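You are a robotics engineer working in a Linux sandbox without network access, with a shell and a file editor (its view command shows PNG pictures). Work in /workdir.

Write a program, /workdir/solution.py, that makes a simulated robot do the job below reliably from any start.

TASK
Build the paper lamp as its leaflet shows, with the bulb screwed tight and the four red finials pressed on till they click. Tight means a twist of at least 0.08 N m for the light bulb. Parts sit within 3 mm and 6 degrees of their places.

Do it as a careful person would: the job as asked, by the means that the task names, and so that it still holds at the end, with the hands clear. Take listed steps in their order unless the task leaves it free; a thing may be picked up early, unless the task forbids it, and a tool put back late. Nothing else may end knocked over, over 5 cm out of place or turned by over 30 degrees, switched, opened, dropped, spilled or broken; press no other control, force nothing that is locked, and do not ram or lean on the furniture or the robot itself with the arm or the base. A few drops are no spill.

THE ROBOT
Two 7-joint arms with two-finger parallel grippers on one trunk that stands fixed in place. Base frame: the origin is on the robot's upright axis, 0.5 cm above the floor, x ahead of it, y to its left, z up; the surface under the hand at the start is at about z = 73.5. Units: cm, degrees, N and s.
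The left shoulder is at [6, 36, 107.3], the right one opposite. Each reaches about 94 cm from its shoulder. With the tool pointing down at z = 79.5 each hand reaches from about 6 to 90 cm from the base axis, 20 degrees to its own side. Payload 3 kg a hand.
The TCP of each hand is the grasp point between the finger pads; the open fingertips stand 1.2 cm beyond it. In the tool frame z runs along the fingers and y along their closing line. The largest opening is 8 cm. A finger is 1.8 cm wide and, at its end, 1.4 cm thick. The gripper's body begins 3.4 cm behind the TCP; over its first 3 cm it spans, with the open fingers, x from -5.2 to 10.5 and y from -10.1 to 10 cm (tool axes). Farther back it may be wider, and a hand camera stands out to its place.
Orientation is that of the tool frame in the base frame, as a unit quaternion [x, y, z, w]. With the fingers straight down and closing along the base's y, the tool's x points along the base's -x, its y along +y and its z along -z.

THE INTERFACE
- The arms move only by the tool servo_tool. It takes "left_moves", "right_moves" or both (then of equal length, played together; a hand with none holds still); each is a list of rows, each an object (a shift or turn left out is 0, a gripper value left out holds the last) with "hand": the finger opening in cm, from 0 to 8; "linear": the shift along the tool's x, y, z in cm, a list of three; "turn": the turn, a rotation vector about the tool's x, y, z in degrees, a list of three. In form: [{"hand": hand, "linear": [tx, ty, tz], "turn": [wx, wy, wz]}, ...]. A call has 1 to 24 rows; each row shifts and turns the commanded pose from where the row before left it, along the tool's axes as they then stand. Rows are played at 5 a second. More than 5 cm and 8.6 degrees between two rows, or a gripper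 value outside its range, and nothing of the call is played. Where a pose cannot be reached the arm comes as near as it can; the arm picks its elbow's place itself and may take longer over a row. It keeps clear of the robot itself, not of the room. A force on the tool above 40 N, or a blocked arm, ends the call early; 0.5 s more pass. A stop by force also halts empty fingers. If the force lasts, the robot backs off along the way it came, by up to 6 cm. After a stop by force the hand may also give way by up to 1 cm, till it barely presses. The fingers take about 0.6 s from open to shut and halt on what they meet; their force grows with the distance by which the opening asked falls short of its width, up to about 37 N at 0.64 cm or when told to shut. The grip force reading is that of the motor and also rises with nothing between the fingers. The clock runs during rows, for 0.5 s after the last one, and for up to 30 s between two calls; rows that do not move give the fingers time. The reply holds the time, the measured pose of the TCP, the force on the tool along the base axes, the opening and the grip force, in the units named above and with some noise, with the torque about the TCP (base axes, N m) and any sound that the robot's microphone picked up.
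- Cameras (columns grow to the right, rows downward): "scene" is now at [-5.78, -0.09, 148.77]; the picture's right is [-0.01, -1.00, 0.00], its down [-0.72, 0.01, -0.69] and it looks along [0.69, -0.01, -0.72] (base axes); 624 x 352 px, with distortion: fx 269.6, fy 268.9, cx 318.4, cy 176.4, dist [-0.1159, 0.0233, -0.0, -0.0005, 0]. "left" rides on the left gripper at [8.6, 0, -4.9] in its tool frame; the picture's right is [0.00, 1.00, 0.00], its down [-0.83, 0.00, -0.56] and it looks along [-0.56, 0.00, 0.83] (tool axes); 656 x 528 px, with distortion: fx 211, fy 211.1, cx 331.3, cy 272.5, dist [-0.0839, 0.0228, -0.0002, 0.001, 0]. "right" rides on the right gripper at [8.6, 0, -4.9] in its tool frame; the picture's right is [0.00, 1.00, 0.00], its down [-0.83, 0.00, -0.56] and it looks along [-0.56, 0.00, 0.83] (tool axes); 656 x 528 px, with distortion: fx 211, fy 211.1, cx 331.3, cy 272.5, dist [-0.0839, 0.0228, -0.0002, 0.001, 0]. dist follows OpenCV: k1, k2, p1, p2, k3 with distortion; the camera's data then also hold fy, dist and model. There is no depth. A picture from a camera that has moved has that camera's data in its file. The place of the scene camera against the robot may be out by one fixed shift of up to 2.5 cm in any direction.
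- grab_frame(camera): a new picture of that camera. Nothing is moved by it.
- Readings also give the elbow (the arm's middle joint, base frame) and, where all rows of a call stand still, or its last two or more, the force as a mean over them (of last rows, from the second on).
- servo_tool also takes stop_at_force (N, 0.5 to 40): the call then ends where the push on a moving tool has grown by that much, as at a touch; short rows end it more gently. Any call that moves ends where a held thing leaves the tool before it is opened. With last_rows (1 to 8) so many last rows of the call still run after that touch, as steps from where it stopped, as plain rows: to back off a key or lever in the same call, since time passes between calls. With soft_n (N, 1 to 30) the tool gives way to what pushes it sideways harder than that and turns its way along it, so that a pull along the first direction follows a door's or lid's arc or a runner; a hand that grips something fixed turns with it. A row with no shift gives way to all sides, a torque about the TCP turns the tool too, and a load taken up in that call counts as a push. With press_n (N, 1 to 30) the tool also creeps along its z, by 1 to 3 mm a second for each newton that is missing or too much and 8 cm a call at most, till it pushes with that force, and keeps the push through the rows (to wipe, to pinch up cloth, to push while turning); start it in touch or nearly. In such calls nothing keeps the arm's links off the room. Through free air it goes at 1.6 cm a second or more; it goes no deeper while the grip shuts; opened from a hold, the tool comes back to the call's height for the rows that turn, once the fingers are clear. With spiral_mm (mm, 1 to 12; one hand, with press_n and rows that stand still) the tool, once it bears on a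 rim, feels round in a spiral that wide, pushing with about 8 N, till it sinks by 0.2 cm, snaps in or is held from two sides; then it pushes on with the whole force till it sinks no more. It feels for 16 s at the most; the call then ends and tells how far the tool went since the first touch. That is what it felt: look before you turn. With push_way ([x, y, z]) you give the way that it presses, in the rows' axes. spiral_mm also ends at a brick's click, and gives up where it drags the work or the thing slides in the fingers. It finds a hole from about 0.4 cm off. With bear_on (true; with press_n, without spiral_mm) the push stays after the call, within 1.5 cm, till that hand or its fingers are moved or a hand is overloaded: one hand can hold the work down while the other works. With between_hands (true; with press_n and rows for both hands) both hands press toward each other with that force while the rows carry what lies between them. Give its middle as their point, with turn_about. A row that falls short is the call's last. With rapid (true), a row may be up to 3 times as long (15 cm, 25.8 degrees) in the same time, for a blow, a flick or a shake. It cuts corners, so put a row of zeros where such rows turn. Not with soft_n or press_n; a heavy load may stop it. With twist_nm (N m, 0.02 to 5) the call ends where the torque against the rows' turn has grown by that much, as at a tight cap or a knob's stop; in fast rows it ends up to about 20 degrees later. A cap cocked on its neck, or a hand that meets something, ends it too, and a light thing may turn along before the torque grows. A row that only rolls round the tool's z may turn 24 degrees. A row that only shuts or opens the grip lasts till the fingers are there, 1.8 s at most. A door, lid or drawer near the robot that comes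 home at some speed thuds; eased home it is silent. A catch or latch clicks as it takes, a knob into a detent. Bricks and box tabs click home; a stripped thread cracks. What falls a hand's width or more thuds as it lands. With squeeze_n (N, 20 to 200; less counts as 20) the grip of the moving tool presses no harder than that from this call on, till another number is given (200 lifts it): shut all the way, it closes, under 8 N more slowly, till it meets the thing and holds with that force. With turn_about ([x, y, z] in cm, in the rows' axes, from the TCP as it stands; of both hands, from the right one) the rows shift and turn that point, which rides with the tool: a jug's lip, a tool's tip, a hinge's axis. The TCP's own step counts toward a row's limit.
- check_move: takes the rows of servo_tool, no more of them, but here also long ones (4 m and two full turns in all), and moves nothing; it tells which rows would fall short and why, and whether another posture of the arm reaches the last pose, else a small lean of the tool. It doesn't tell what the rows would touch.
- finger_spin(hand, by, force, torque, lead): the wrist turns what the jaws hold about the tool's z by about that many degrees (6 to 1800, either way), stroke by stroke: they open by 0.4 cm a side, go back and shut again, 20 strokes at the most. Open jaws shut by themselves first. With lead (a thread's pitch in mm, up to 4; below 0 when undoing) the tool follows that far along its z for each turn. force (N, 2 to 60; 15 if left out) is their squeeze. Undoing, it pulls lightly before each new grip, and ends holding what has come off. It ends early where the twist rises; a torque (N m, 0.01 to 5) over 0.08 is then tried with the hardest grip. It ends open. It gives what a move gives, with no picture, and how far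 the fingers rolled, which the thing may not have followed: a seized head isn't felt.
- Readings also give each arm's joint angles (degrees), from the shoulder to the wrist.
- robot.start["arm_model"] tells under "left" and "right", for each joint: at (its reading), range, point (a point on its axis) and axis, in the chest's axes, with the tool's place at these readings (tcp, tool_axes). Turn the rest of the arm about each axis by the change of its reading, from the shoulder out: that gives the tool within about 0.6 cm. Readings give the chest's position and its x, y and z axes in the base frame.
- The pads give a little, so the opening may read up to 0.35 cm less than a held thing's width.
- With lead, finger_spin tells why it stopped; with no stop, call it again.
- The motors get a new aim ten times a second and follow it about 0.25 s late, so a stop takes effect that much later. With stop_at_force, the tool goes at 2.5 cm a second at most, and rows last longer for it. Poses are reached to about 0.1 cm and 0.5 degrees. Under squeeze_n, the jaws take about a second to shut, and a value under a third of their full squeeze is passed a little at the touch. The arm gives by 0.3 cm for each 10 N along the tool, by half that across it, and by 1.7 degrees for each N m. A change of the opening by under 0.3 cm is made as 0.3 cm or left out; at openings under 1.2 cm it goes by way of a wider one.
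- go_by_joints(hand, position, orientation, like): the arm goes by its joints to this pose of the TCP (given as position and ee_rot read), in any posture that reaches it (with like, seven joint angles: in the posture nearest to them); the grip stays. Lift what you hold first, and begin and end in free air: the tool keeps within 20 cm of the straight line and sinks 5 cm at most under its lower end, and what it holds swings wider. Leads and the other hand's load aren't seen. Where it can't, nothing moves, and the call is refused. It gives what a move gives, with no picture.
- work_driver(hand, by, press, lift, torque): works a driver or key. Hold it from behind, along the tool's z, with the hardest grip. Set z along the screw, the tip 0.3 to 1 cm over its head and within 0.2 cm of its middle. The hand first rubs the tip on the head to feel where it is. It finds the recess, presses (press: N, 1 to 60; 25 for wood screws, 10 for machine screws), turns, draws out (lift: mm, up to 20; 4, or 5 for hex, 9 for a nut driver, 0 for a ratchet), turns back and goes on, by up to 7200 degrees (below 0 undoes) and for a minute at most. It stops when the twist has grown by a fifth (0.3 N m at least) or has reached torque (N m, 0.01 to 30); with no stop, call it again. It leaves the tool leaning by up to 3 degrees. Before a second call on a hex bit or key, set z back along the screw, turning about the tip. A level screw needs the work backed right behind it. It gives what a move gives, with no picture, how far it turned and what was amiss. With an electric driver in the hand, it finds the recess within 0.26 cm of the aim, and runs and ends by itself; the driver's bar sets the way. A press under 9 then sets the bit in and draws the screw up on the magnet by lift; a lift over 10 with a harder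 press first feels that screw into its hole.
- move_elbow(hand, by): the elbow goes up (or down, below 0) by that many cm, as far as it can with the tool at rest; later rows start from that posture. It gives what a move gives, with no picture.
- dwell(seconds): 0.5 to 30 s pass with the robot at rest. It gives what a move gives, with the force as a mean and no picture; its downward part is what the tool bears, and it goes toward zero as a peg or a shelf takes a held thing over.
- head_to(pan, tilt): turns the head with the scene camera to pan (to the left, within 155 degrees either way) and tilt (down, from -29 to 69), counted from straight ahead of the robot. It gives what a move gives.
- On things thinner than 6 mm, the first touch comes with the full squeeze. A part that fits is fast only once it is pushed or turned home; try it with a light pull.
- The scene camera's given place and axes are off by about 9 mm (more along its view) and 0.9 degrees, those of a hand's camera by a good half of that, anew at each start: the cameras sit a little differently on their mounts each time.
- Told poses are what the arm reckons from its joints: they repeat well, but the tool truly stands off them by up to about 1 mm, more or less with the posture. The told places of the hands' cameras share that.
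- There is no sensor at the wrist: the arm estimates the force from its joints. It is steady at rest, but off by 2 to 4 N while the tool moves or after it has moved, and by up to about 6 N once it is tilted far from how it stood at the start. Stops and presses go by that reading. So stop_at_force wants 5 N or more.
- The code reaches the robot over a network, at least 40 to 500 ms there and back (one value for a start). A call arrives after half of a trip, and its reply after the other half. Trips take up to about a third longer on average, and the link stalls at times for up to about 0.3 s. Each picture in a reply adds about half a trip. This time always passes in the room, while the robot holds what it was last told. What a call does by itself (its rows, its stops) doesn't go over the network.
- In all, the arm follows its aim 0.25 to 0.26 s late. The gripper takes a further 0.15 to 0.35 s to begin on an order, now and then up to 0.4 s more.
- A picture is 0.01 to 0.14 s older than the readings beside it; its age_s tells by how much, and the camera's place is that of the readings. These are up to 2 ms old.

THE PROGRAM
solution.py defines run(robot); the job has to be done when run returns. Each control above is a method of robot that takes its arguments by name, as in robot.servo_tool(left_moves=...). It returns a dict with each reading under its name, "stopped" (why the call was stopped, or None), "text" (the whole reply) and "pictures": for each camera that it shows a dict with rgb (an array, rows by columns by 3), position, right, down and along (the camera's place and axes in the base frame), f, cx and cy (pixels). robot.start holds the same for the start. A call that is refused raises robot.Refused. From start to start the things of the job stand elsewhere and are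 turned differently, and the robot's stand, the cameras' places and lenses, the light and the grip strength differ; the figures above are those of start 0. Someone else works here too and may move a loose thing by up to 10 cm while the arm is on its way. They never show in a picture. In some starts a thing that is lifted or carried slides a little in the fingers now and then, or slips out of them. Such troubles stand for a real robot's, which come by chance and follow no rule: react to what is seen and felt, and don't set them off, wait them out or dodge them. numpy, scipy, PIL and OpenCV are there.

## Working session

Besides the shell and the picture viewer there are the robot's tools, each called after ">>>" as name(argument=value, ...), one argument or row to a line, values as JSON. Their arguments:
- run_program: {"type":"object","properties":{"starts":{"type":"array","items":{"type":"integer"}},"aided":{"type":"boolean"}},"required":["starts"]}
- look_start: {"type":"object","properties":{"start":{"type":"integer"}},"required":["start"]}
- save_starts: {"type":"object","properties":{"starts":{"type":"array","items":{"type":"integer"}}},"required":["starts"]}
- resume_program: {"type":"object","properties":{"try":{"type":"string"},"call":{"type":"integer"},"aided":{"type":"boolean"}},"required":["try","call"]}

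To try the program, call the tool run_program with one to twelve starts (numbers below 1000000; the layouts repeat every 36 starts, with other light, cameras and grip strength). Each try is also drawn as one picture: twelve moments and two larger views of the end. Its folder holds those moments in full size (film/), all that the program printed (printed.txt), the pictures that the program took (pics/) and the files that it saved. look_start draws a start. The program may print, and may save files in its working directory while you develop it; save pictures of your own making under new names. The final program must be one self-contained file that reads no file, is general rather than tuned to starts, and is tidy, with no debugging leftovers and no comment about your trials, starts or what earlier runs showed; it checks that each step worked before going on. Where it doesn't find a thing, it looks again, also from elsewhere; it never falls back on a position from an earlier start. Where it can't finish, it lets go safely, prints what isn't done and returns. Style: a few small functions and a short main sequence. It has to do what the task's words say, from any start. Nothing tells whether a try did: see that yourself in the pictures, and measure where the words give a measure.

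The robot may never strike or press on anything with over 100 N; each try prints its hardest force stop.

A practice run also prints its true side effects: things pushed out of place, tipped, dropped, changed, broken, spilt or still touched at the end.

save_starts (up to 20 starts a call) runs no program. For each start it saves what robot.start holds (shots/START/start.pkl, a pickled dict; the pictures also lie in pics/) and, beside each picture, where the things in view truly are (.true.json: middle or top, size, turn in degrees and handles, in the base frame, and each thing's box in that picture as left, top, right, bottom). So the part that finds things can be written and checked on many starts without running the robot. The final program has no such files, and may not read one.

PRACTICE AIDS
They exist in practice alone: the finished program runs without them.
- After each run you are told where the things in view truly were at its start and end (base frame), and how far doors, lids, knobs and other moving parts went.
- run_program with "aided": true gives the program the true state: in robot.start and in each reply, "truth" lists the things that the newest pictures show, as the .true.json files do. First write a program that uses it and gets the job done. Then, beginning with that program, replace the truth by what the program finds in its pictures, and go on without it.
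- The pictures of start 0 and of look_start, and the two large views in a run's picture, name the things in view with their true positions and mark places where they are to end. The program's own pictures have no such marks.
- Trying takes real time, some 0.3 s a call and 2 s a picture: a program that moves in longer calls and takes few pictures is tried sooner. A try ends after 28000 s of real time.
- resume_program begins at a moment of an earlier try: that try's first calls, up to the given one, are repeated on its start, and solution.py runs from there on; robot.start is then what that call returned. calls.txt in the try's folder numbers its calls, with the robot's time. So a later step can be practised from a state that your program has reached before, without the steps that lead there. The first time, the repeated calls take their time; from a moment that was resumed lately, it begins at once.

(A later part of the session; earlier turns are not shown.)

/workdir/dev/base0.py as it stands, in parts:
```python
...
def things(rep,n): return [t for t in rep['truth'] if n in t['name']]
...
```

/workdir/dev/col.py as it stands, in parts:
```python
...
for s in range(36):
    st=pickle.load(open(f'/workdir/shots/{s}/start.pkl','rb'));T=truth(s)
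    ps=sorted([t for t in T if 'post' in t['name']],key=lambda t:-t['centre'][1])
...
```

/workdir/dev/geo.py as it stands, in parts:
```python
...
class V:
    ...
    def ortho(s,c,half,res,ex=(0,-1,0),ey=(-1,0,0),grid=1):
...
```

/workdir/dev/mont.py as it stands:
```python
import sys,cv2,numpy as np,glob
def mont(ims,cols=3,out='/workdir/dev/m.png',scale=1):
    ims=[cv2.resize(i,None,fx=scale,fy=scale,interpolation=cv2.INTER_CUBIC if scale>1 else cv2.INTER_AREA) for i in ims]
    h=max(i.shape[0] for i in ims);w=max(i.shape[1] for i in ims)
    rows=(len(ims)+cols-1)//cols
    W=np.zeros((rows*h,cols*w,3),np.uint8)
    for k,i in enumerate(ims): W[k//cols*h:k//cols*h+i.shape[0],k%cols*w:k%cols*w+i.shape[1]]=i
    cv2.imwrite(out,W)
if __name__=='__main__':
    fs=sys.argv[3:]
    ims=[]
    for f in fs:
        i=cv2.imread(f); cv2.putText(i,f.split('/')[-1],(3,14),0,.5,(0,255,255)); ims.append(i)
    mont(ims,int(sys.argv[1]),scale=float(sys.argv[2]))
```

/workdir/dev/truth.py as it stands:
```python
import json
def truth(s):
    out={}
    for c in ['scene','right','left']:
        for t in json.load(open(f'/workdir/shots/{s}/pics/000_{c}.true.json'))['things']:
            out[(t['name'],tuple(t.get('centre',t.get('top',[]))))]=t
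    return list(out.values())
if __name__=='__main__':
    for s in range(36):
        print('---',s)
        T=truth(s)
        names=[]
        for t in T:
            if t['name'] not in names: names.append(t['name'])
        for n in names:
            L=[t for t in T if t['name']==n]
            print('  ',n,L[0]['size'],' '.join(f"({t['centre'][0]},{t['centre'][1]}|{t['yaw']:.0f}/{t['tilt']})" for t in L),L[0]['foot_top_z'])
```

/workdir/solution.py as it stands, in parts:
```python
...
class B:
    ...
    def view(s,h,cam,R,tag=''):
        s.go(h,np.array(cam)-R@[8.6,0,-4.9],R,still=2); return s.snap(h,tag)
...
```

View /workdir/dev/m.png

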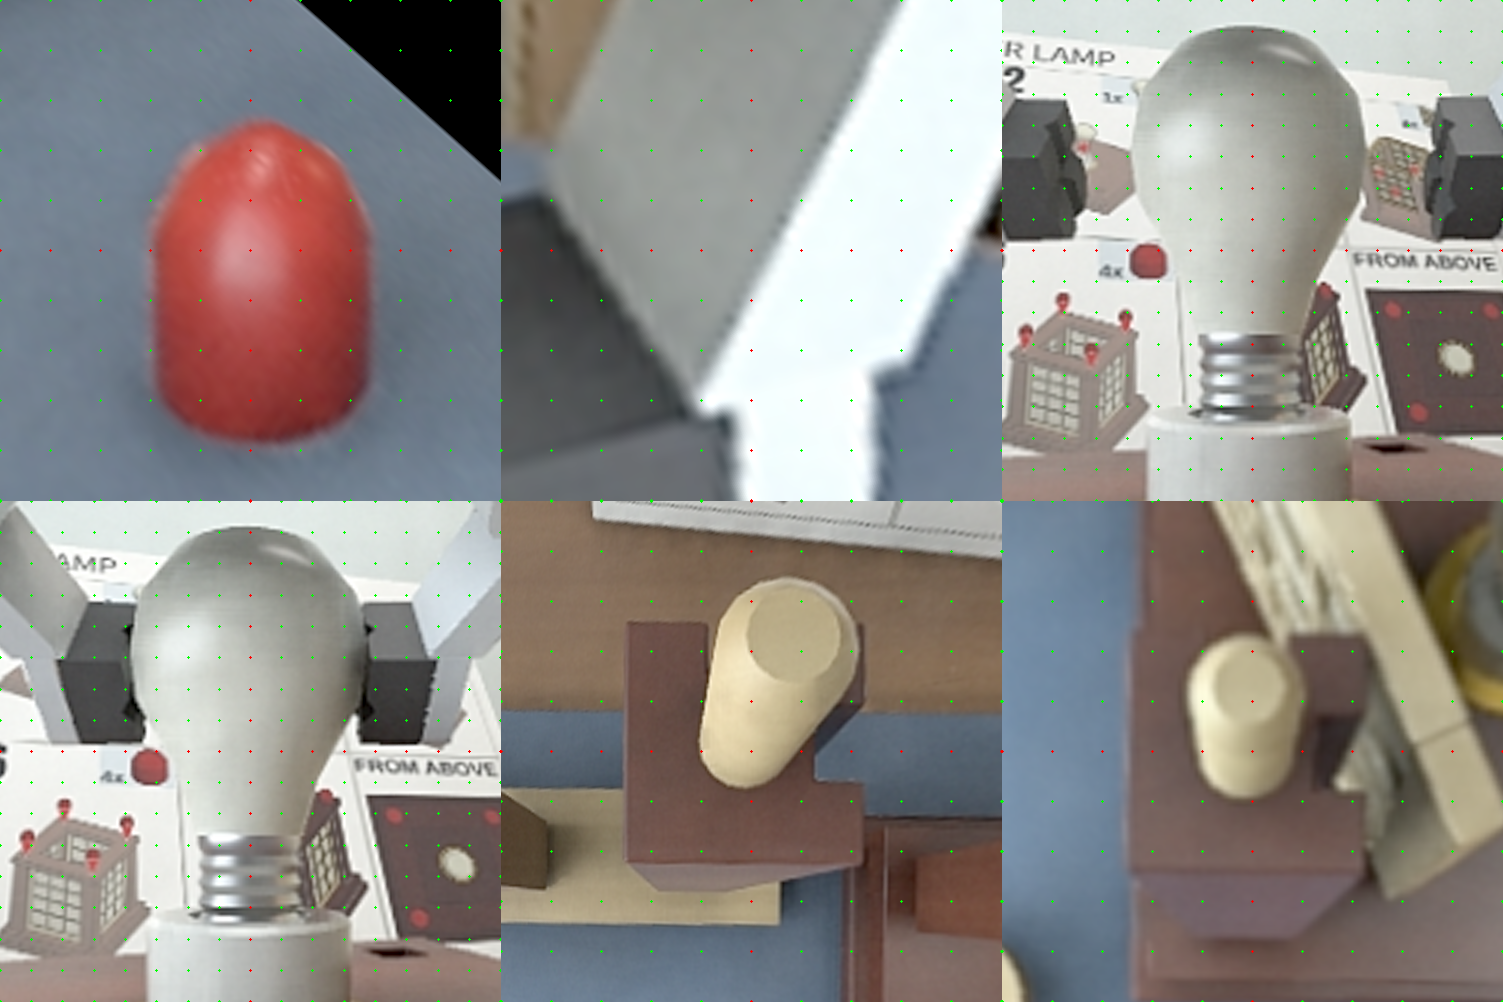

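```bash
mkdir -p /workdir/src && cd /workdir/src && cat > a_model.py <<'E'
"""Builds the paper lamp on its plinth: bulb, four posts, four panels, top frame, four finials.

Every thing has a known shape and a pose that is fitted to the hand cameras' pictures. The same
shapes tell which grasps and ways are clear. Poses are 4 x 4 matrices; units are cm and degrees.
"""
from collections import namedtuple
from itertools import product

import cv2
import numpy as np
from numpy.linalg import inv, norm
from scipy.optimize import linear_sum_assignment
from scipy.spatial.transform import Rotation

RANDOM = np.random.default_rng(0)


class Trouble(Exception):
    """A step did not work."""


# ---------------------------------------------------------------- poses

def pose(x=0, y=0, z=0, yaw=0, pitch=0, roll=0):
    T = np.eye(4)
    T[:3, :3] = Rotation.from_euler("ZYX", [yaw, pitch, roll], degrees=True).as_matrix()
    T[:3, 3] = x, y, z
    return T


def apply(T, points):
    return np.asarray(points) @ T[..., :3, :3].swapaxes(-1, -2) + T[..., None, :3, 3]


def raised(T, height):
    T = T.copy()
    T[..., 2, 3] += height
    return T


def unit(v):
    return v / (norm(v, axis=-1, keepdims=True) + 1e-12)


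def dot(a, b):
    return (a * b).sum(-1)


DOWN = pose(pitch=180)
QUARTERS = [pose(yaw=a) for a in (0, 90, 180, 270)]


# ---------------------------------------------------------------- shapes

class Shape:
    """Boxes that block and hide; sharp edges (point, direction); round skin (point, normal)."""

    def __init__(self):
        self.boxes, self.edges, self.skin = [], np.zeros((0, 6)), np.zeros((0, 6))

    def solid(self, half_x, half_y, low, high, x=0, y=0):
        self.boxes.append(np.array([[x - half_x, y - half_y, low], [x + half_x, y + half_y, high]]))
        return self

    def line(self, a, b):
        way = np.subtract(b, a)
        steps = np.linspace(0, 1, 2 * int(norm(way) / 0.2) + 3)[1::2, None]
        self.edges = np.r_[self.edges, np.c_[a + steps * way, 0 * steps + unit(way)]]

    def outline(self, corners, *levels):
        for a, b in zip(corners, np.roll(corners, 1, 0)):
            for z in levels:
                self.line([*a, z], [*b, z])
            if len(levels) > 1:
                self.line([*a, levels[0]], [*a, levels[1]])
        return self

    def box(self, half_x, half_y, low, high, x=0, y=0):
        self.outline(rectangle(half_x, half_y, x, y), low, high)
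        return self.solid(half_x, half_y, low, high, x, y)

    def turned(self, heights, radii):
        z = np.arange(heights[0] + 0.03, heights[-1], 0.06)[:, None]
        r = np.interp(z, heights, radii)
        out = np.c_[circle(1, count=72), np.zeros(72)][:, None]
        normals = unit(out - np.gradient(r, 0.06, axis=0) * [0, 0, 1])
        self.skin = np.r_[self.skin, np.dstack([out * r + z * [0, 0, 1], normals]).reshape(-1, 6)]
        return self

    def cloud(self, gap):
        """Points all over the boxes, at most gap apart."""
        axes = [[np.linspace(a, b, int((b - a) / gap) + 2) for a, b in box.T] for box in self.boxes]
        return np.array([p for box, grid in zip(self.boxes, axes) for p in product(*grid)
                         if (p == box).any()])


def rectangle(half_x, half_y, x=0, y=0):
    return np.array([[1, 1], [-1, 1], [-1, -1], [1, -1]]) * [half_x, half_y] + [x, y]


def circle(radius, x=0, y=0, count=32):
    angles = np.arange(count) * 2 * np.pi / count
    return np.c_[x + radius * np.cos(angles), y + radius * np.sin(angles)]


def fingers(opening):
    shape = Shape()
    for side in (1, -1):
        shape.solid(0.9, 0.7, -0.6, 1.2, y=side * (opening / 2 + 0.7))
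        shape.solid(1.05, 1.3, -3.7, -1.2, y=side * (opening / 2 + 1.3))
    return shape


def kit_shapes():
    board = Shape().box(17, 38, TABLE, 0).box(2.4, 12.4, 0, 1.5, 11.5, 23.7)
    board.box(0.7, 10.95, 0, 1.6, 2.5, -24.9).box(0.7, 10.95, 0, 1.6, 9.5, -24.9)
    board.solid(1.8, 1.8, 0, 1.6, -5, 13.5).outline(circle(1.8, -5, 13.5), 1.6)
    plinth = Shape().box(9, 9, 0, 1).box(8.4, 8.4, 1, 3.2).solid(1.6, 1.6, 3.2, 5.2)
    plinth.outline(circle(0.87), 5.2)
    frame = Shape().outline(rectangle(7.8, 7.8), 0, 1.4).outline(rectangle(4.6, 4.6), 0, 1.4)
    for x, y in rectangle(PITCH, PITCH):
        plinth.outline(rectangle(0.735, 0.735, x, y), 3.2)
        frame.outline(circle(0.52, x, y), 1.4)
    for side in (PITCH, -PITCH):
        frame.solid(1.6, 7.8, 0, 1.4, x=side).solid(7.8, 1.6, 0, 1.4, y=side)
    groove = [[1.2, -1.2], [1.2, -0.38], [0.7, -0.38], [0.7, 0.38], [1.2, 0.38]]
    post = Shape().box(0.7, 0.7, 0, 1.4).solid(1.2, 1.2, 1.4, 16.4).solid(0.4, 0.4, 16.4, 18.9)
    post.outline([[-1.2, -1.2], *groove, [1.2, 1.2], *np.flip(groove)], 1.4, 16.4)
    post.turned([16.4, 18.6, 18.9], [0.45, 0.45, 0.27])
    bulb = Shape().solid(0.8, 0.8, 0, 3.2).solid(1.5, 1.5, 3.2, 6.3)
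    bulb.turned([0, 0.4, 1.85, 2.4, 3.2, 4, 4.4, 4.75, 5.15, 5.55, 6.15, 6.45, 6.6],
                [0.4, 0.8, 0.82, 0.98, 1.23, 1.65, 1.79, 1.83, 1.78, 1.62, 1.15, 0.68, 0])
    finial = Shape().solid(1, 1, 0, 2.4).outline(circle(1.1), 0)
    finial.turned([0, 1.4, 1.7, 2, 2.25, 2.42, 2.5], [1.1, 1.1, 1.04, 0.88, 0.64, 0.36, 0])
    leaflet = Shape().solid(12, 22, 0, 9, x=30).solid(10, 22, 0, 18, x=32).solid(8, 32, 0, 27, x=35)
    return dict(board=board, plinth=plinth, frame=frame, post=post, bulb=bulb, finial=finial,
                panel=Shape().box(5.45, 0.3, 0, 14.9), leaflet=leaflet)


def grasps(points, yaws, leans):
    """Tool poses in a part's frame, set back so that leaning fingertips reach no lower."""
    return np.array([pose(*p, yaw, lean) @ DOWN for p, yaw, lean in product(points, yaws, leans)])


TABLE = -0.9    # the table's top, from the board's top
PITCH = 6.2     # from the lamp's middle to a post's, along either side
SHAPES = kit_shapes()
HAND = (Shape().solid(2.3, 10.4, -7, -3.6).solid(3.2, 10.4, -11, -7).solid(1.1, 1.7, -8, -4.4, x=-4.1)
        .solid(4.5, 9, -20, -11.5))
HAND_POINTS = np.r_[HAND.cloud(2), Shape().solid(1.8, 2.2, -9, -4.1, x=9.3).cloud(2)]
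LEANS = range(-60, 61, 10)
ROUND = range(0, 360, 15)

# A part's origin is the end that goes in first. Each seat lists its equivalent poses on the plinth;
# the part enters it over the last `depth` cm.
Kind = namedtuple("Kind", "width depth grasps seats")
KINDS = dict(
    bulb=Kind(3.6, 0.8, grasps([(0, 0, 4.75)], ROUND, range(-105, 106, 5)),
              [[pose(z=4.45, yaw=a) for a in ROUND]]),
    post=Kind(2.4, 1.4, grasps([(0, 0, 15.7)], (0, 90, 180, 270), LEANS),
              [[q @ pose(-PITCH, -PITCH, 1.8)] for q in QUARTERS]),
    panel=Kind(0.55, 15, grasps([(x, 0, 14.1) for x in (0, -1.5, 1.5, -3, 3)], (0, 180), LEANS),
               [[q @ pose(0, PITCH, 3.2, a) for a in (0, 180)] for q in QUARTERS]),
    frame=Kind(3.2, 2.5, np.concatenate([q @ grasps([(0, PITCH, 1.4), (0, PITCH, 1.7)], (0, 180), LEANS)
                                         for q in QUARTERS]),
               [[raised(q, 18.2) for q in QUARTERS]]),
    finial=Kind(2.2, 1.1, grasps([(0, 0, 1.45), (0, 0, 1.7)], ROUND, LEANS),
                [[q @ pose(PITCH, PITCH, 19.6, a) for a in ROUND[::2]] for q in QUARTERS]))
RACKS = dict(post=[pose(11.5, 14.4 + 6.2 * i, 0.1) for i in range(4)],
             panel=[pose(6, -16.5 - 5.6 * i) for i in range(4)])


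class Thing:
    """A shape, or a place for one, that rides on a base: the board, the plinth, a hand or none."""

    def __init__(self, name, local, base=None):
        self.name, self.shape, self.local, self.base = name, SHAPES[name], local, base
        self.seat = None

    @property
    def T(self):
        return self.base.T @ self.local if self.base else self.local

    def put(self, T, base=None):
        self.local, self.base = inv(base.T) @ T if base else T, base


E
cat > c_plan.py <<'E'
# ---------------------------------------------------------------- planning

class Relief:
    """The heights of all things but one, to tell where a hand has room."""
    CELL, CORNER, SIZE = 0.2, np.array([0, -90]), np.array([650, 900])

    def __init__(self, world, without=None):
        self.heights = np.full(self.SIZE, world.board.T[2, 3] + TABLE, np.float32)
        self.widened = {}
        boxes = [apply(thing.T, list(product(*box.T)))
                 for thing in world.things if thing is not without for box in thing.shape.boxes]
        for corners in sorted(boxes, key=lambda c: c[:, 2].max()):
            hull = cv2.convexHull(np.stack(self.cells(corners)[::-1], 1))
            cv2.fillConvexPoly(self.heights, hull, corners[:, 2].max())

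    def cells(self, points):
        return tuple(np.clip((points[..., i] - self.CORNER[i]) / self.CELL + 0.5, 0, self.SIZE[i] - 1)
                     .astype(np.int32) for i in (0, 1))

    def depth(self, points, margin):
        """How far a set of points has to rise to clear everything within margin of it."""
        size = 2 * round(margin / self.CELL) + 1
        if size not in self.widened:
            disc = cv2.getStructuringElement(cv2.MORPH_ELLIPSE, (size, size))
            self.widened[size] = cv2.dilate(self.heights, disc)
        return (self.widened[size][self.cells(points)] - points[..., 2]).max(-1)

    def rise(self, arm, T, tips, margin):
        """The same for tool poses T: for the tips (fingers and load), the hand and the forearm."""
        return np.max([self.depth(apply(T, tips), margin),
                       self.depth(apply(T, HAND_POINTS), margin + 0.4),
                       self.depth(arm.forearm(T), CLEAR)], 0)

    def above(self, arm, T, tips, least=0):
        """The tool poses straight over T from which it is safe to travel."""
        return raised(T, np.maximum(self.rise(arm, T, tips, CLEAR) + HEADROOM + 0.05, least))


CLEAR, HEADROOM = 1.6, 0.8    # room kept beside and under a travelling hand
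PLAY = 1.6                    # how much wider than a part the fingers open


def route(world, arm, goal):
    """Legs of tool poses from here to straight over the goal, round whatever is in the way."""
    relief, tips = Relief(world, arm.load), arm.tips()
    first, last = (arm.posture(relief.above(arm, T, tips)) for T in (arm.T, goal))
    tries = [np.array([first, last])]
    for size in np.linspace(2, 30, 400):
        vias = np.array([first, last])
        vias += RANDOM.uniform(0, 1, (2, 1)) ** 3 * (vias[::-1] - vias)
        vias[:, :3] += size * RANDOM.uniform([-1, -0.6, -0.2], [0.2, 0.6, 1], (2, 3))
        tries.append(np.array([first, *vias, last]))
    rows = lambda path: abs(np.diff(path, axis=0) / [4, 4, 4, 0.14, 0.14, 0.14, 8]).max(1)
    for path in sorted(tries, key=lambda path: rows(path).sum() + len(path)):
        legs = [arm.tool(np.linspace(a, b, 4 * int(n) + 5))
                for a, b, n in zip(path, path[1:], rows(path))]
        if all((arm.strain(leg[1:]) < 1).all() and (relief.rise(arm, leg, tips, CLEAR) < -HEADROOM).all()
               for leg in legs):
            return [legs[0][:1]] + [leg[4::4] for leg in legs]
    raise Trouble(f"the {arm.name} hand has no clear way")


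def efforts(world, part, places):
    """How awkward it is to hold the part, by arm, place and grasp; infinite where it cannot be."""
    kind, relief = KINDS[part.name], Relief(world, part)
    tips, body = fingers(kind.width + PLAY).cloud(1), part.shape.cloud(1.5)
    inside = apply(inv(kind.grasps), part.shape.cloud(0.6))
    fits = ~np.any([((inside > low) & (inside < high)).all(2).any(1) for low, high in HAND.boxes], 0)
    costs = np.full((2, len(places), len(kind.grasps)), np.inf)
    for (a, arm), (p, place) in product(enumerate(world.arms), enumerate(places)):
        T = place.T @ kind.grasps
        some = np.flatnonzero(fits & (T[:, 2, 2] < -0.45) & (arm.strain(T) < 1))
        T = T[some]
        lift = relief.depth(apply(place.T, body), CLEAR) + HEADROOM
        strain = arm.strain(relief.above(arm, T, tips, lift))
        cost = 6 * (1 + T[:, 2, 2]) + 4 * abs(T[:, 2, 1]) + 2 * strain.clip(0) ** 4
        cost += 1.5 * (relief.rise(arm, T, tips, 0.8) > -0.1)
        costs[a, p, some] = np.where((relief.rise(arm, T, tips, 0.2) < -0.1) & (strain < 0.96), cost, np.inf)
    return costs + 0.1 * norm(kind.grasps[:, :3, 3], axis=1)


def vacant(world, place):
    return all(norm(thing.T[:3, 3] - place.T[:3, 3]) > 2
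               for thing in world.things if thing.name == place.name)


def rests(world, part):
    """Places where the part can be put down, to be taken up in another way or by the other hand."""
    if part.name in RACKS:
        holders = [(T, world.board) for T in RACKS[part.name]]
        holders += [(seat[0], world.plinth) for seat in KINDS[part.name].seats]
        turns = QUARTERS if part.name == "post" else QUARTERS[::2]
        places = [Thing(part.name, T @ turn, base) for (T, base), turn in product(holders, turns)]
        return [place for place in places if vacant(world, place)]
    relief, places = Relief(world, part), []
    for x, y, yaw in RANDOM.uniform([-11, -32, 0], [10, 32, 360], (300, 3)):
        place = Thing(part.name, pose(x, y, 0, yaw) @ LYING[part.name], world.board)
        underside = apply(place.T, part.shape.cloud(2))
        underside[:, 2] = world.board.T[2, 3] + 0.1
        if relief.depth(underside, 3) < 0:
            places.append(place)
    return places[:40]


LYING = dict(bulb=pose(z=1.83, pitch=76.5) @ pose(z=-4.75), frame=pose(), finial=pose())
Step = namedtuple("Step", "cost arm part grasp place")


def first_steps(world, part, goals, stops):
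    """For each group of goals, the first step of the easiest way there, direct or by the stops."""
    places = [part] + stops + [place for group in goals for place in group]
    costs = efforts(world, part, places)
    hops = np.array([(costs[:, [i]] + costs).min((0, 2)) for i in range(1 + len(stops))]) + 8
    steps = []
    for group in goals:
        togo = np.array([0 if place in group else np.inf for place in places])
        for _ in range(2):
            togo[1:len(hops)] = (hops[1:] + togo).min(1)
        p = np.argmin(hops[0] + togo)
        a, g = np.unravel_index(np.argmin(costs[:, 0] + costs[:, p]), costs[:, 0].shape)
        steps.append(Step(min(hops[0, p] + togo[p], NEVER), world.arms[a], part,
                          KINDS[part.name].grasps[g], places[p]))
    return steps


NEVER = 1000


def free_seats(world, name):
    taken = [thing.seat for thing in world.things if thing.name == name]
    groups = []
    for number, seat in enumerate(KINDS[name].seats):
        if number not in taken:
            groups.append([Thing(name, T, world.plinth) for T in seat])
            for place in groups[-1]:
                place.seat = number
    return groups


def next_step(world, parts):
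    """Shares the free seats out among like parts, and begins with the farthest seat."""
    goals = free_seats(world, parts[0].name)
    for relay in (False, True):
        table = [first_steps(world, part, goals, rests(world, part) if relay else []) for part in parts]
        pairs = zip(*linear_sum_assignment([[step.cost for step in row] for row in table]))
        steps = [table[i][j] for i, j in pairs if table[i][j].cost < NEVER]
        if len(steps) == len(parts) or relay and steps:
            return max(steps, key=lambda step: (step.place.seat is None, step.place.T[0, 3]))
    raise Trouble(f"no hand can bring a {parts[0].name} to its seat")


E
cat > b_arm.py <<'E'
# ---------------------------------------------------------------- arms

class Arm:
    def __init__(self, robot, reading, name, side):
        self.robot, self.reading, self.name, self.side = robot, reading, name, side
        self.shoulder = np.array([6, 36 * side, 107.3])
        self.load, self.opening = None, 8

    def wrist(self, position, axis):
        """Where the wrist is for a tool, and the way to it from the tool's axis."""
        hub = position - 20.7 * axis
        back = self.shoulder - hub
        inward = unit(back - dot(back, axis)[..., None] * axis)
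        return hub + 8.8 * inward, inward

    def posture(self, T):
        """Position, pointing axis and last joint's angle: what changes evenly in a move."""
        inward = self.wrist(T[..., :3, 3], T[..., :3, 2])[1]
        roll = self.side * np.degrees(np.arctan2(dot(inward, T[..., :3, 1]), dot(inward, T[..., :3, 0])))
        return np.concatenate([T[..., :3, 3], T[..., :3, 2], ((roll + 225) % 360 - 225)[..., None]], -1)

    def tool(self, posture):
        position, axis = posture[..., :3], unit(posture[..., 3:6])
        inward, roll = self.wrist(position, axis)[1], np.radians(self.side * posture[..., 6:])
        x = np.cos(roll) * inward - np.sin(roll) * np.cross(axis, inward)
        T = np.tile(np.eye(4), (*x.shape[:-1], 1, 1))
        T[..., :3, :] = np.stack([x, np.cross(axis, x), axis, position], -1)
        return T

    def strain(self, T):
        """Grows to 1 where the arm is stretched or its last joint is at an end."""
        stretch = norm(self.wrist(T[..., :3, 3], T[..., :3, 2])[0] - self.shoulder, axis=-1)
        return np.maximum((stretch - 61.5) / 10, (abs(self.posture(T)[..., 6] + 45) - 98) / 60)

    def forearm(self, T):
        """Points on the underside of the wrist and the forearm."""
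        wrist, inward = self.wrist(T[..., :3, 3], T[..., :3, 2])
        ways = np.stack([unit(self.shoulder - wrist), np.cross(T[..., :3, 2], inward)], -2)
        grid = np.array(list(product(range(-4, 30, 3), range(-9, 10, 3))))
        return wrist[..., None, :] + grid @ ways - [0, 0, 5]

    def tips(self):
        """Points on the fingers and on what they hold, in the tool's frame."""
        points = fingers(self.opening).cloud(1)
        return np.r_[points, apply(self.load.local, self.load.shape.cloud(1.5))] if self.load else points


E
cd /workdir/dev && cat > plantest.py <<'E'
import sys,time,types
sys.path.insert(0,'/workdir/dev')
from truth import truth
exec(''.join(open('/workdir/src/'+f).read() for f in('a_model.py','b_arm.py','c_plan.py')))
np.set_printoptions(precision=1,suppress=True,linewidth=200)
def mkworld(s):
    T=truth(s);N=lambda n:[t for t in T if n in t['name']]
    ps=sorted(N('post'),key=lambda t:t['centre'][1]);z=N('plinth')[0]['foot_top_z'][0]
    d=np.subtract(ps[3]['centre'],ps[0]['centre']);yaw=np.degrees(np.arctan2(-d[0],d[1]))
    w=types.SimpleNamespace()
    w.board=Thing('board',pose(*ps[0]['centre'][:2],z,yaw)@pose(-11.5,-14.4))
    t=N('plinth')[0];w.plinth=Thing('plinth',pose(*t['centre'][:2],z,t['yaw']))
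    w.things=[w.board,w.plinth,Thing('leaflet',pose(),w.board)]
    w.things+=[Thing('post',R@pose(yaw=a),w.board) for R,a in zip(RACKS['post'],(-90,0,0,-90))]
    w.things+=[Thing('panel',R,w.board) for R in RACKS['panel']]
    t=N('frame')[0];w.things.append(Thing('frame',pose(*t['centre'][:2],z,t['yaw'])))
    t=N('bulb')[0];w.things.append(Thing('bulb',pose(*t['centre'],HEAD(s,t),t['tilt'])@pose(z=-3.3)))
    for t in N('finial'): w.things.append(Thing('finial',pose(*t['centre'][:2],t['foot_top_z'][0])))
    w.arms=[Arm(None,None,'left',1),Arm(None,None,'right',-1)]
    for a in w.arms: a.T=pose(40,36*a.side,108)@DOWN
    return w
HEAD=lambda s,t:t['yaw']+float(sys.argv[3]) if len(sys.argv)>3 else t['yaw']
def do(w,st):
    a,p=st.arm,st.part
    for o in w.arms:
        if o is not a:o.T=pose(40,36*o.side,108)@DOWN
    a.opening=KINDS[p.name].width+PLAY
    n=sum(map(len,route(w,a,p.T@st.grasp)));a.T=T0=p.T@st.grasp
    p.put(p.T,a);a.load=p;a.opening=KINDS[p.name].width
    try: n+=sum(map(len,route(w,a,st.place.T@st.grasp)))
    except Trouble: n='NOROUTE'
    a.T=st.place.T@st.grasp;p.put(st.place.T,st.place.base);p.seat=st.place.seat;a.load=None
    ln=lambda T:round(np.degrees(np.arccos(min(1,-T[2,2]))))
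    return f"{a.name[0]}{ln(T0)}"+(f"/{ln(a.T)}" if ln(T0)!=ln(a.T) else '')+('' if p.seat is not None else '*')+(f'[{n}]' if n=='NOROUTE' or n>75 else '')
if __name__=='__main__':
  for s in eval(sys.argv[1]):
    w=mkworld(s);o=f'{s}';t0=time.time()
    for name in KINDS:
        o+=f' |{name[:3]}'
        for k in range(9):
            parts=[t for t in w.things if t.name==name and t.seat is None]
            if not parts:break
            try:
                if name[:2] not in sys.argv[2]: raise Trouble('')
                o+=' '+do(w,next_step(w,parts))
            except Trouble as e:
                if str(e):o+=' FAIL'+str(e)[:6]
                for p,g in zip(parts,free_seats(w,name)): p.put(g[0].T,w.plinth);p.seat=g[0].seat
    print(o,f'{time.time()-t0:.0f}s',flush=True)
E
(OMP_NUM_THREADS=1 python3 plantest.py "range(18)" bupopafrfi > p1.txt 2>&1 &) ; OMP_NUM_THREADS=1 python3 plantest.py "range(18,36)" bupopafrfi > p2.txt 2>&1; sleep 20; cat p1.txt p2.txt
```

```text
0 |bul FAILno han |pos l10 l10 l0 l0 |pan r10 r0 r0 r0 |fra l0 |fin r20 l0 r0 r10 25s
1 |bul l31/45 |pos l10 l0 l0 l0 |pan l20 r20 r0 r0 |fra l0 |fin l10 r10 r0 l0 20s
2 |bul r37/40 |pos l0 l10 l0 l0 |pan r0 r0 r0 r0 |fra l0 |fin r0 r0 r0 r0 23s
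3 |bul FAILno han |pos l10 l0 l0 l0 |pan l20 r10 r10 FAILno han |fra l0 |fin l0 r0 r10 15s
4 |bul l32/35 |pos l0 l0 l0 l0 |pan l0 r0 r10 r0 |fra l0 |fin l10 r0 l0 FAILno han 56s
5 |bul FAILno han |pos l0 l0 l0 l0 |pan l0 r0 r0 r0 |fra l0 |fin r10 l10 r0 r0 23s
6 |bul FAILno han |pos l10 l20 l10 l10 |pan r10 r0 r0 r0 |fra l0 |fin r10 r0 r0 r0 20s
7 |bul r27/50 |pos l10 l0 l0 l0 |pan l10 r0 r10 r0 |fra l0 |fin r10 l0 r0 r0 18s
8 |bul FAILno han |pos r0 r10 l0 l10 |pan r0 r0 r0 r0 |fra r0 |fin r10 r20 l0 r0 23s
9 |bul l36/40 |pos l30 l10 l10 l10 |pan r10* r10 r20 r0 FAILno han |fra l0 |fin l10 r0 r10 FAILno han 38s
10 |bul l37/40 |pos l0 l10 l0 l0 |pan l10 r10 r0 r0 |fra l0 |fin r10 l0 r0 FAILno han 53s
11 |bul r32/35 |pos l0 l10 l0 l0 |pan r0 r0 r0 r0 |fra l0 |fin l0 l0 10s
12 |bul FAILno han |pos l10 l30 l10 l20 |pan r20 r10 r0 r0 |fra l0 |fin r10 l0 r0 FAILno han 44s
13 |bul r1/2* r36/40 |pos r10 l0 l0 l0 |pan r0 r0 r0 r0 |fra l0 |fin r0 l0 r0 r0 26s
14 |bul r1/2* l36/40 |pos l10 l0 l0 l10 |pan l10 r10 r20 r0 |fra l0 |fin l0 r0 r0 FAILno han 50s
15 |bul l32/45 |pos l20 l10 l0 l0 |pan r20 r0 r10 r0 |fra l0 |fin r20 l10 r0 r0 19s
18 |bul l52/25 |pos l0 l0 l0 l0 |pan l10 r10 l0 r0 |fra l0 |fin l0 r0 l0 16s
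19 |bul FAILno han |pos l0 l0 l0 l0 |pan l10 r10 r0 FAILno han |fra l0 |fin l20 l0 r0 r0 22s
20 |bul l37/40 |pos l10 l0 l0 l0 |pan l20 r30 l10 FAILno han |fra l0 |fin l10 l0 r10 l0 16s
21 |bul FAILno han |pos l20 l20 l20 l10 |pan r10 r0 r0 r0 |fra l0 |fin r10 r10 r0 r0 21s
22 |bul l36/40 |pos l0 l0 l0 l0 |pan l0 r0 r0 r0 |fra l0 |fin r0 r0 l0 r10 25s
23 |bul FAILno han |pos l0 l0 l0 l0 |pan r0 r0 r0 r0 |fra l0 |fin l30 r0 r0 17s
24 |bul r17/50 |pos l60 r40 l10 l20 |pan r30 r10 r0 r0 |fra r10 |fin r10 r0 r0 FAILno han 38s
25 |bul l27/50 |pos l0 l0 l0 l0 |pan l10 r0 r0 FAILno han |fra l0 |fin l0 l0 r0 l0 19s
26 |bul FAILno han |pos l0 l0 l0 l0 |pan r0 r0 r0 r0 |fra l0 |fin r0 r0 r0 FAILno han 61s
27 |bul r22/55 |pos l20 l10 l10 l10 |pan r10 r0 r0 r0 |fra l0 |fin r0 r10 r0 l0 19s
28 |bul l22/55 |pos l0 l0 l0 l0 |pan r0 r0 r0 r0 |fra l0 |fin r0 r20 FAILno han 40s
29 |bul FAILno han |pos l0 l0 l0 l0 |pan r0 r0 r0 r0 |fra l0 |fin r0 r0 FAILno han 40s
30 |bul FAILno han |pos l10 l0 l0 l0 |pan l20 r10 r20 r0 |fra l0 |fin r10 l0 r0 r10 18s
31 |bul r36/40 |pos r0 r0 l0 l10 |pan r0 r0 r0 r0 |fra r0 |fin r0 r0 r0 FAILno han 55s
32 |bul r12* l36/40 |pos l0 l0 l0 l0 |pan l10 l0 r0 r0 |fra l0 |fin l0 r0 l0 r0 26s
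33 |bul r27/50 |pos r0 r0 l0 l10 |pan r0 r0 r0 r0 |fra r0 |fin r0 r0 r0 r0 20s
34 |bul r37/40 |pos l10 l20 l10 l10 |pan r0 r0 r0 r0 |fra l0 |fin r10 l10 r0 15s
35 |bul l27/50 |pos l0 l10 l0 l0 |pan r10 r10 r0 r0 |fra l0 |fin l0 r0 r0 r0 21s
```

```bash
cd /workdir/dev && cat > m6.py <<'E'
from geo import *
from truth import truth
ims=[]
for s in (0,3,5,6,8,12,17,19,21,23,26,29,30,1,13,14):
    S=pickle.load(open(f'/workdir/shots/{s}/start.pkl','rb'))
    t=[t for t in truth(s) if 'bulb' in t['name']][0];c=np.array(t['centre'])
    vs=[V(S['pictures'][k]) for k in('left','right')]
    v=min(vs,key=lambda v:norm(v.T[:3,3]-c))
    im=v.ortho(c,12,.06,grid=0)
    a=np.radians(t['yaw']);cv2.line(im,(200,200),(int(200-90*np.sin(a)),int(200-90*np.cos(a))),(0,255,0))
    cv2.putText(im,str(s),(5,20),0,.7,(0,255,255),2);ims.append(im)
mont(ims,4)
E
python3 m6.py; tail -2 p1.txt
```

```text
15 |bul l32/45 |pos l20 l10 l0 l0 |pan r20 r0 r10 r0 |fra l0 |fin r20 l10 r0 r0 19s
16 |bul l31/45 |pos l10 r10 l0 l0 |pan r0 r0 r0 r0 |fra r0 |fin r0 r0 r0 FAILno han 53s
```

View /workdir/dev/m.png

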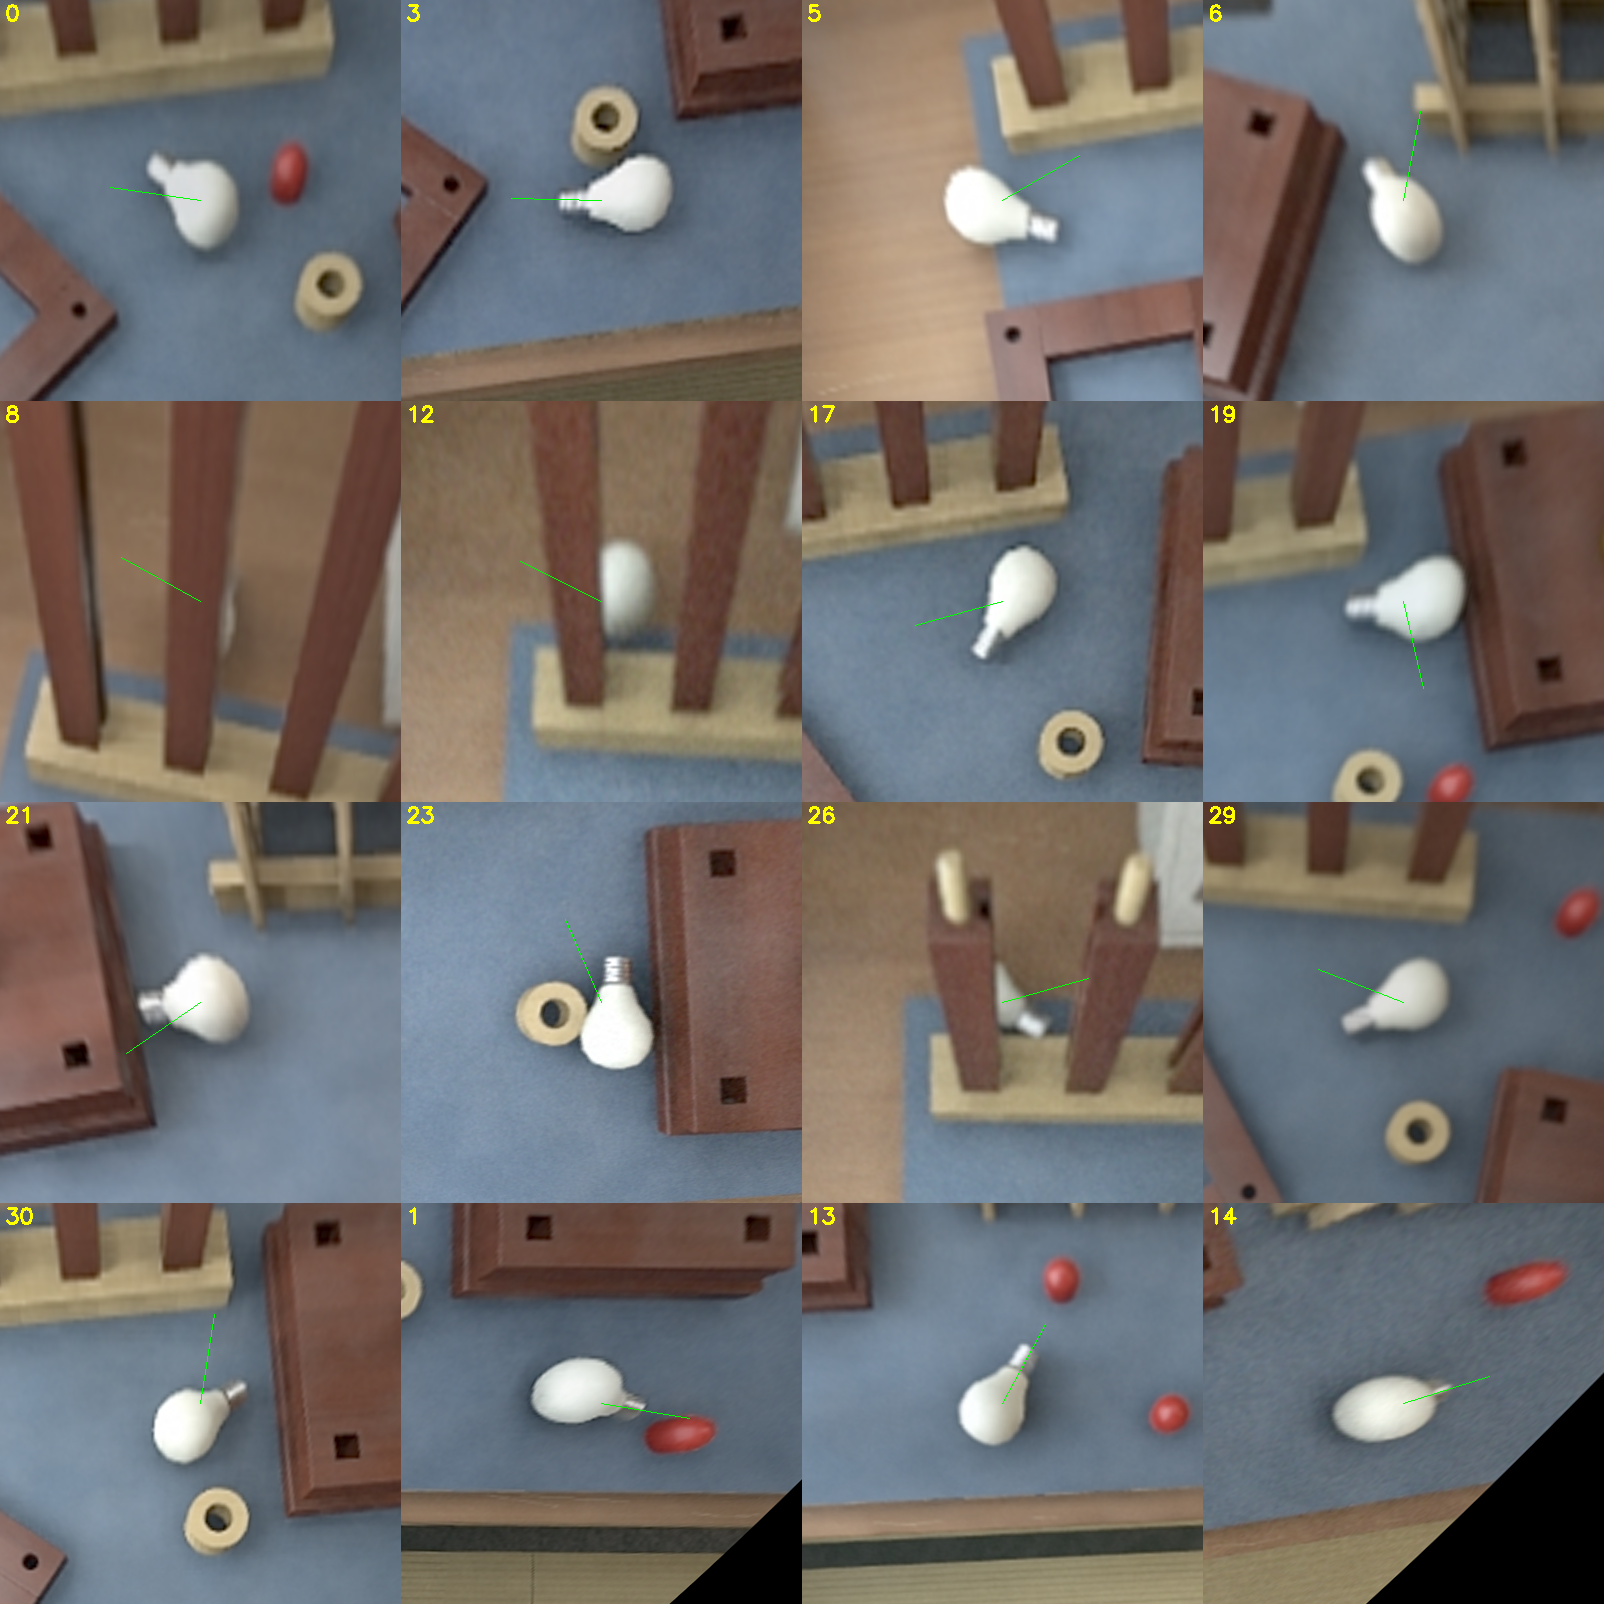

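```bash
cd /workdir/src && python3 - <<'E'
s=open('b_arm.py').read()
s=s.replace('''        self.load, self.opening = None, 8
''','''        self.load, self.opening = None, self.width
        self.told_mount = inv(self.T) @ camera_pose(reading["pictures"][name])
        self.mount = self.told_mount

    @property
    def T(self):
        T = pose(*self.reading[self.name + "_position"])
        T[:3, :3] = Rotation.from_quat(self.reading[self.name + "_ee_rot"]).as_matrix()
        return T

    @property
    def width(self):
        return self.reading[self.name + "_grip_width"]
''')
s=s.rstrip()+'''

    def call(self, control, **arguments):
        reply = getattr(self.robot, control)(**arguments)
        self.reading.update(reply)
        return reply

    def play(self, rows, **options):
        for i in range(0, len(rows), 24):
            reply = self.call("servo_tool", **{self.name + "_moves": rows[i:i + 24]}, **options)
            if reply["stopped"]:
                break
        return reply

    def move(self, *poses, step=4.9, **options):
        """Goes straight from pose to pose, in rows of at most step cm."""
        rows = []
        for a, b in zip((self.T, *poses), poses):
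            change = inv(a) @ b
            shift, turn = change[:3, 3], Rotation.from_matrix(change[:3, :3]).as_rotvec(degrees=True)
            count = int(max(norm(shift) / step, norm(turn) / 8.5)) + 1
            for i in range(count):
                turned = Rotation.from_rotvec(turn * i / count, degrees=True)
                rows.append(dict(linear=(turned.inv().apply(shift) / count).tolist(),
                                 turn=(turn / count).tolist()))
        return self.play(rows + [{}], **options)

    def grip(self, opening, squeeze=200):
        self.play([dict(hand=opening)], squeeze_n=squeeze)
        self.opening = self.width

    def look(self):
        """A new view. Its camera pose also tells the tool's pose, more finely than the readings."""
        picture = self.robot.grab_frame(camera=self.name)["pictures"][self.name]
        T = camera_pose(picture) @ inv(self.told_mount)
        self.reading[self.name + "_position"] = T[:3, 3]
        self.reading[self.name + "_ee_rot"] = Rotation.from_matrix(T[:3, :3]).as_quat()
        return View(self, picture)


def camera_pose(picture):
    T = np.eye(4)
    T[:3] = np.transpose([picture[key] for key in ("right", "down", "along", "position")])
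    return T


'''
open('b_arm.py','w').write(s)
s=open('c_plan.py').read()
s=s.replace('''            return [legs[0][:1]] + [leg[4::4] for leg in legs]''','''            return [legs[0][0]] + [T for leg in legs for T in leg[::4]]''')
s=s.replace('"""Legs of tool poses from','"""Tool poses from')
s=s.replace('''def efforts(''','''def travel(world, arm, goal):
    """Takes the hand to the clear place over the goal, with the other hand out of its way."""
    for other in world.arms:
        if other is not arm and other.side * other.T[1, 3] < 35:
            follow(other, route(world, other, pose(38, 37 * other.side, 108) @ DOWN))
    follow(arm, route(world, arm, goal))


def follow(arm, poses):
    if arm.move(*poses)["stopped"] or norm(arm.T[:3, 3] - poses[-1][:3, 3]) > 1.5:
        raise Trouble(f"the {arm.name} hand was stopped on its way")


def overlook(world, arm, T):
    """A view from the pose nearest to T that the arm reaches with ease."""
    posture = arm.posture(T @ DOWN)
    posture[6] = posture[6].clip(-190, 100)
    while arm.strain(arm.tool(posture)) > 0.8:
        posture[:2] += unit(arm.shoulder[:2] - posture[:2])
    travel(world, arm, arm.tool(posture))
    return arm.look()


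def efforts(''')
open('c_plan.py','w').write(s)
E
cd /workdir && cat > dev/t_collect.py <<'E'
import pickle,types
class View:
    def __init__(s,arm,pic): s.d=dict(cam=arm.name,pic=pic,T=arm.T,told=arm.told_mount,w=arm.width)
def run(robot):
    rd=dict(robot.start);w=types.SimpleNamespace()
    w.arms=[Arm(robot,rd,'left',1),Arm(robot,rd,'right',-1)]
    V=[]
    for a in w.arms:
        a.move(raised(a.T,110-a.T[2,3]),pose(50,22*a.side,112)@DOWN);V.append(a.look())
    T=robot.grab_frame(camera='left')['truth'];N=lambda n:[t for t in T if n in t['name']][0]
    z=N('plinth')['foot_top_z'][0]
    w.board=Thing('board',pose(*N('board')['centre'][:2],z,N('board')['yaw']+90))
    w.plinth=Thing('plinth',pose(*N('plinth')['centre'][:2],z,N('plinth')['yaw']))
    w.things=[w.board,w.plinth,Thing('leaflet',pose(),w.board)]+[Thing(n,R,w.board) for n in RACKS for R in RACKS[n]]
    x,y,z=w.plinth.T[:3,3]
    for a in w.arms:
        s=a.side
        for P in (pose(x-18,y+10*s,z+19,0,-25),pose(x,y+2*s,z+24,90*s),pose(x-2,y,z+22),w.board.T@pose(4,25*s,27),
                  pose(x,y+5*s,z+24,-90*s),pose(x,y,z+23,180),w.board.T@pose(12,25*s,26,180)):
            V.append(overlook(w,a,P))
    pickle.dump([v.d for v in V],open('views.pkl','wb'))
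    print(rd['clock'])
E
cat src/a_model.py src/b_arm.py src/c_plan.py dev/t_collect.py > solution.py
```

```text
(no output)
```

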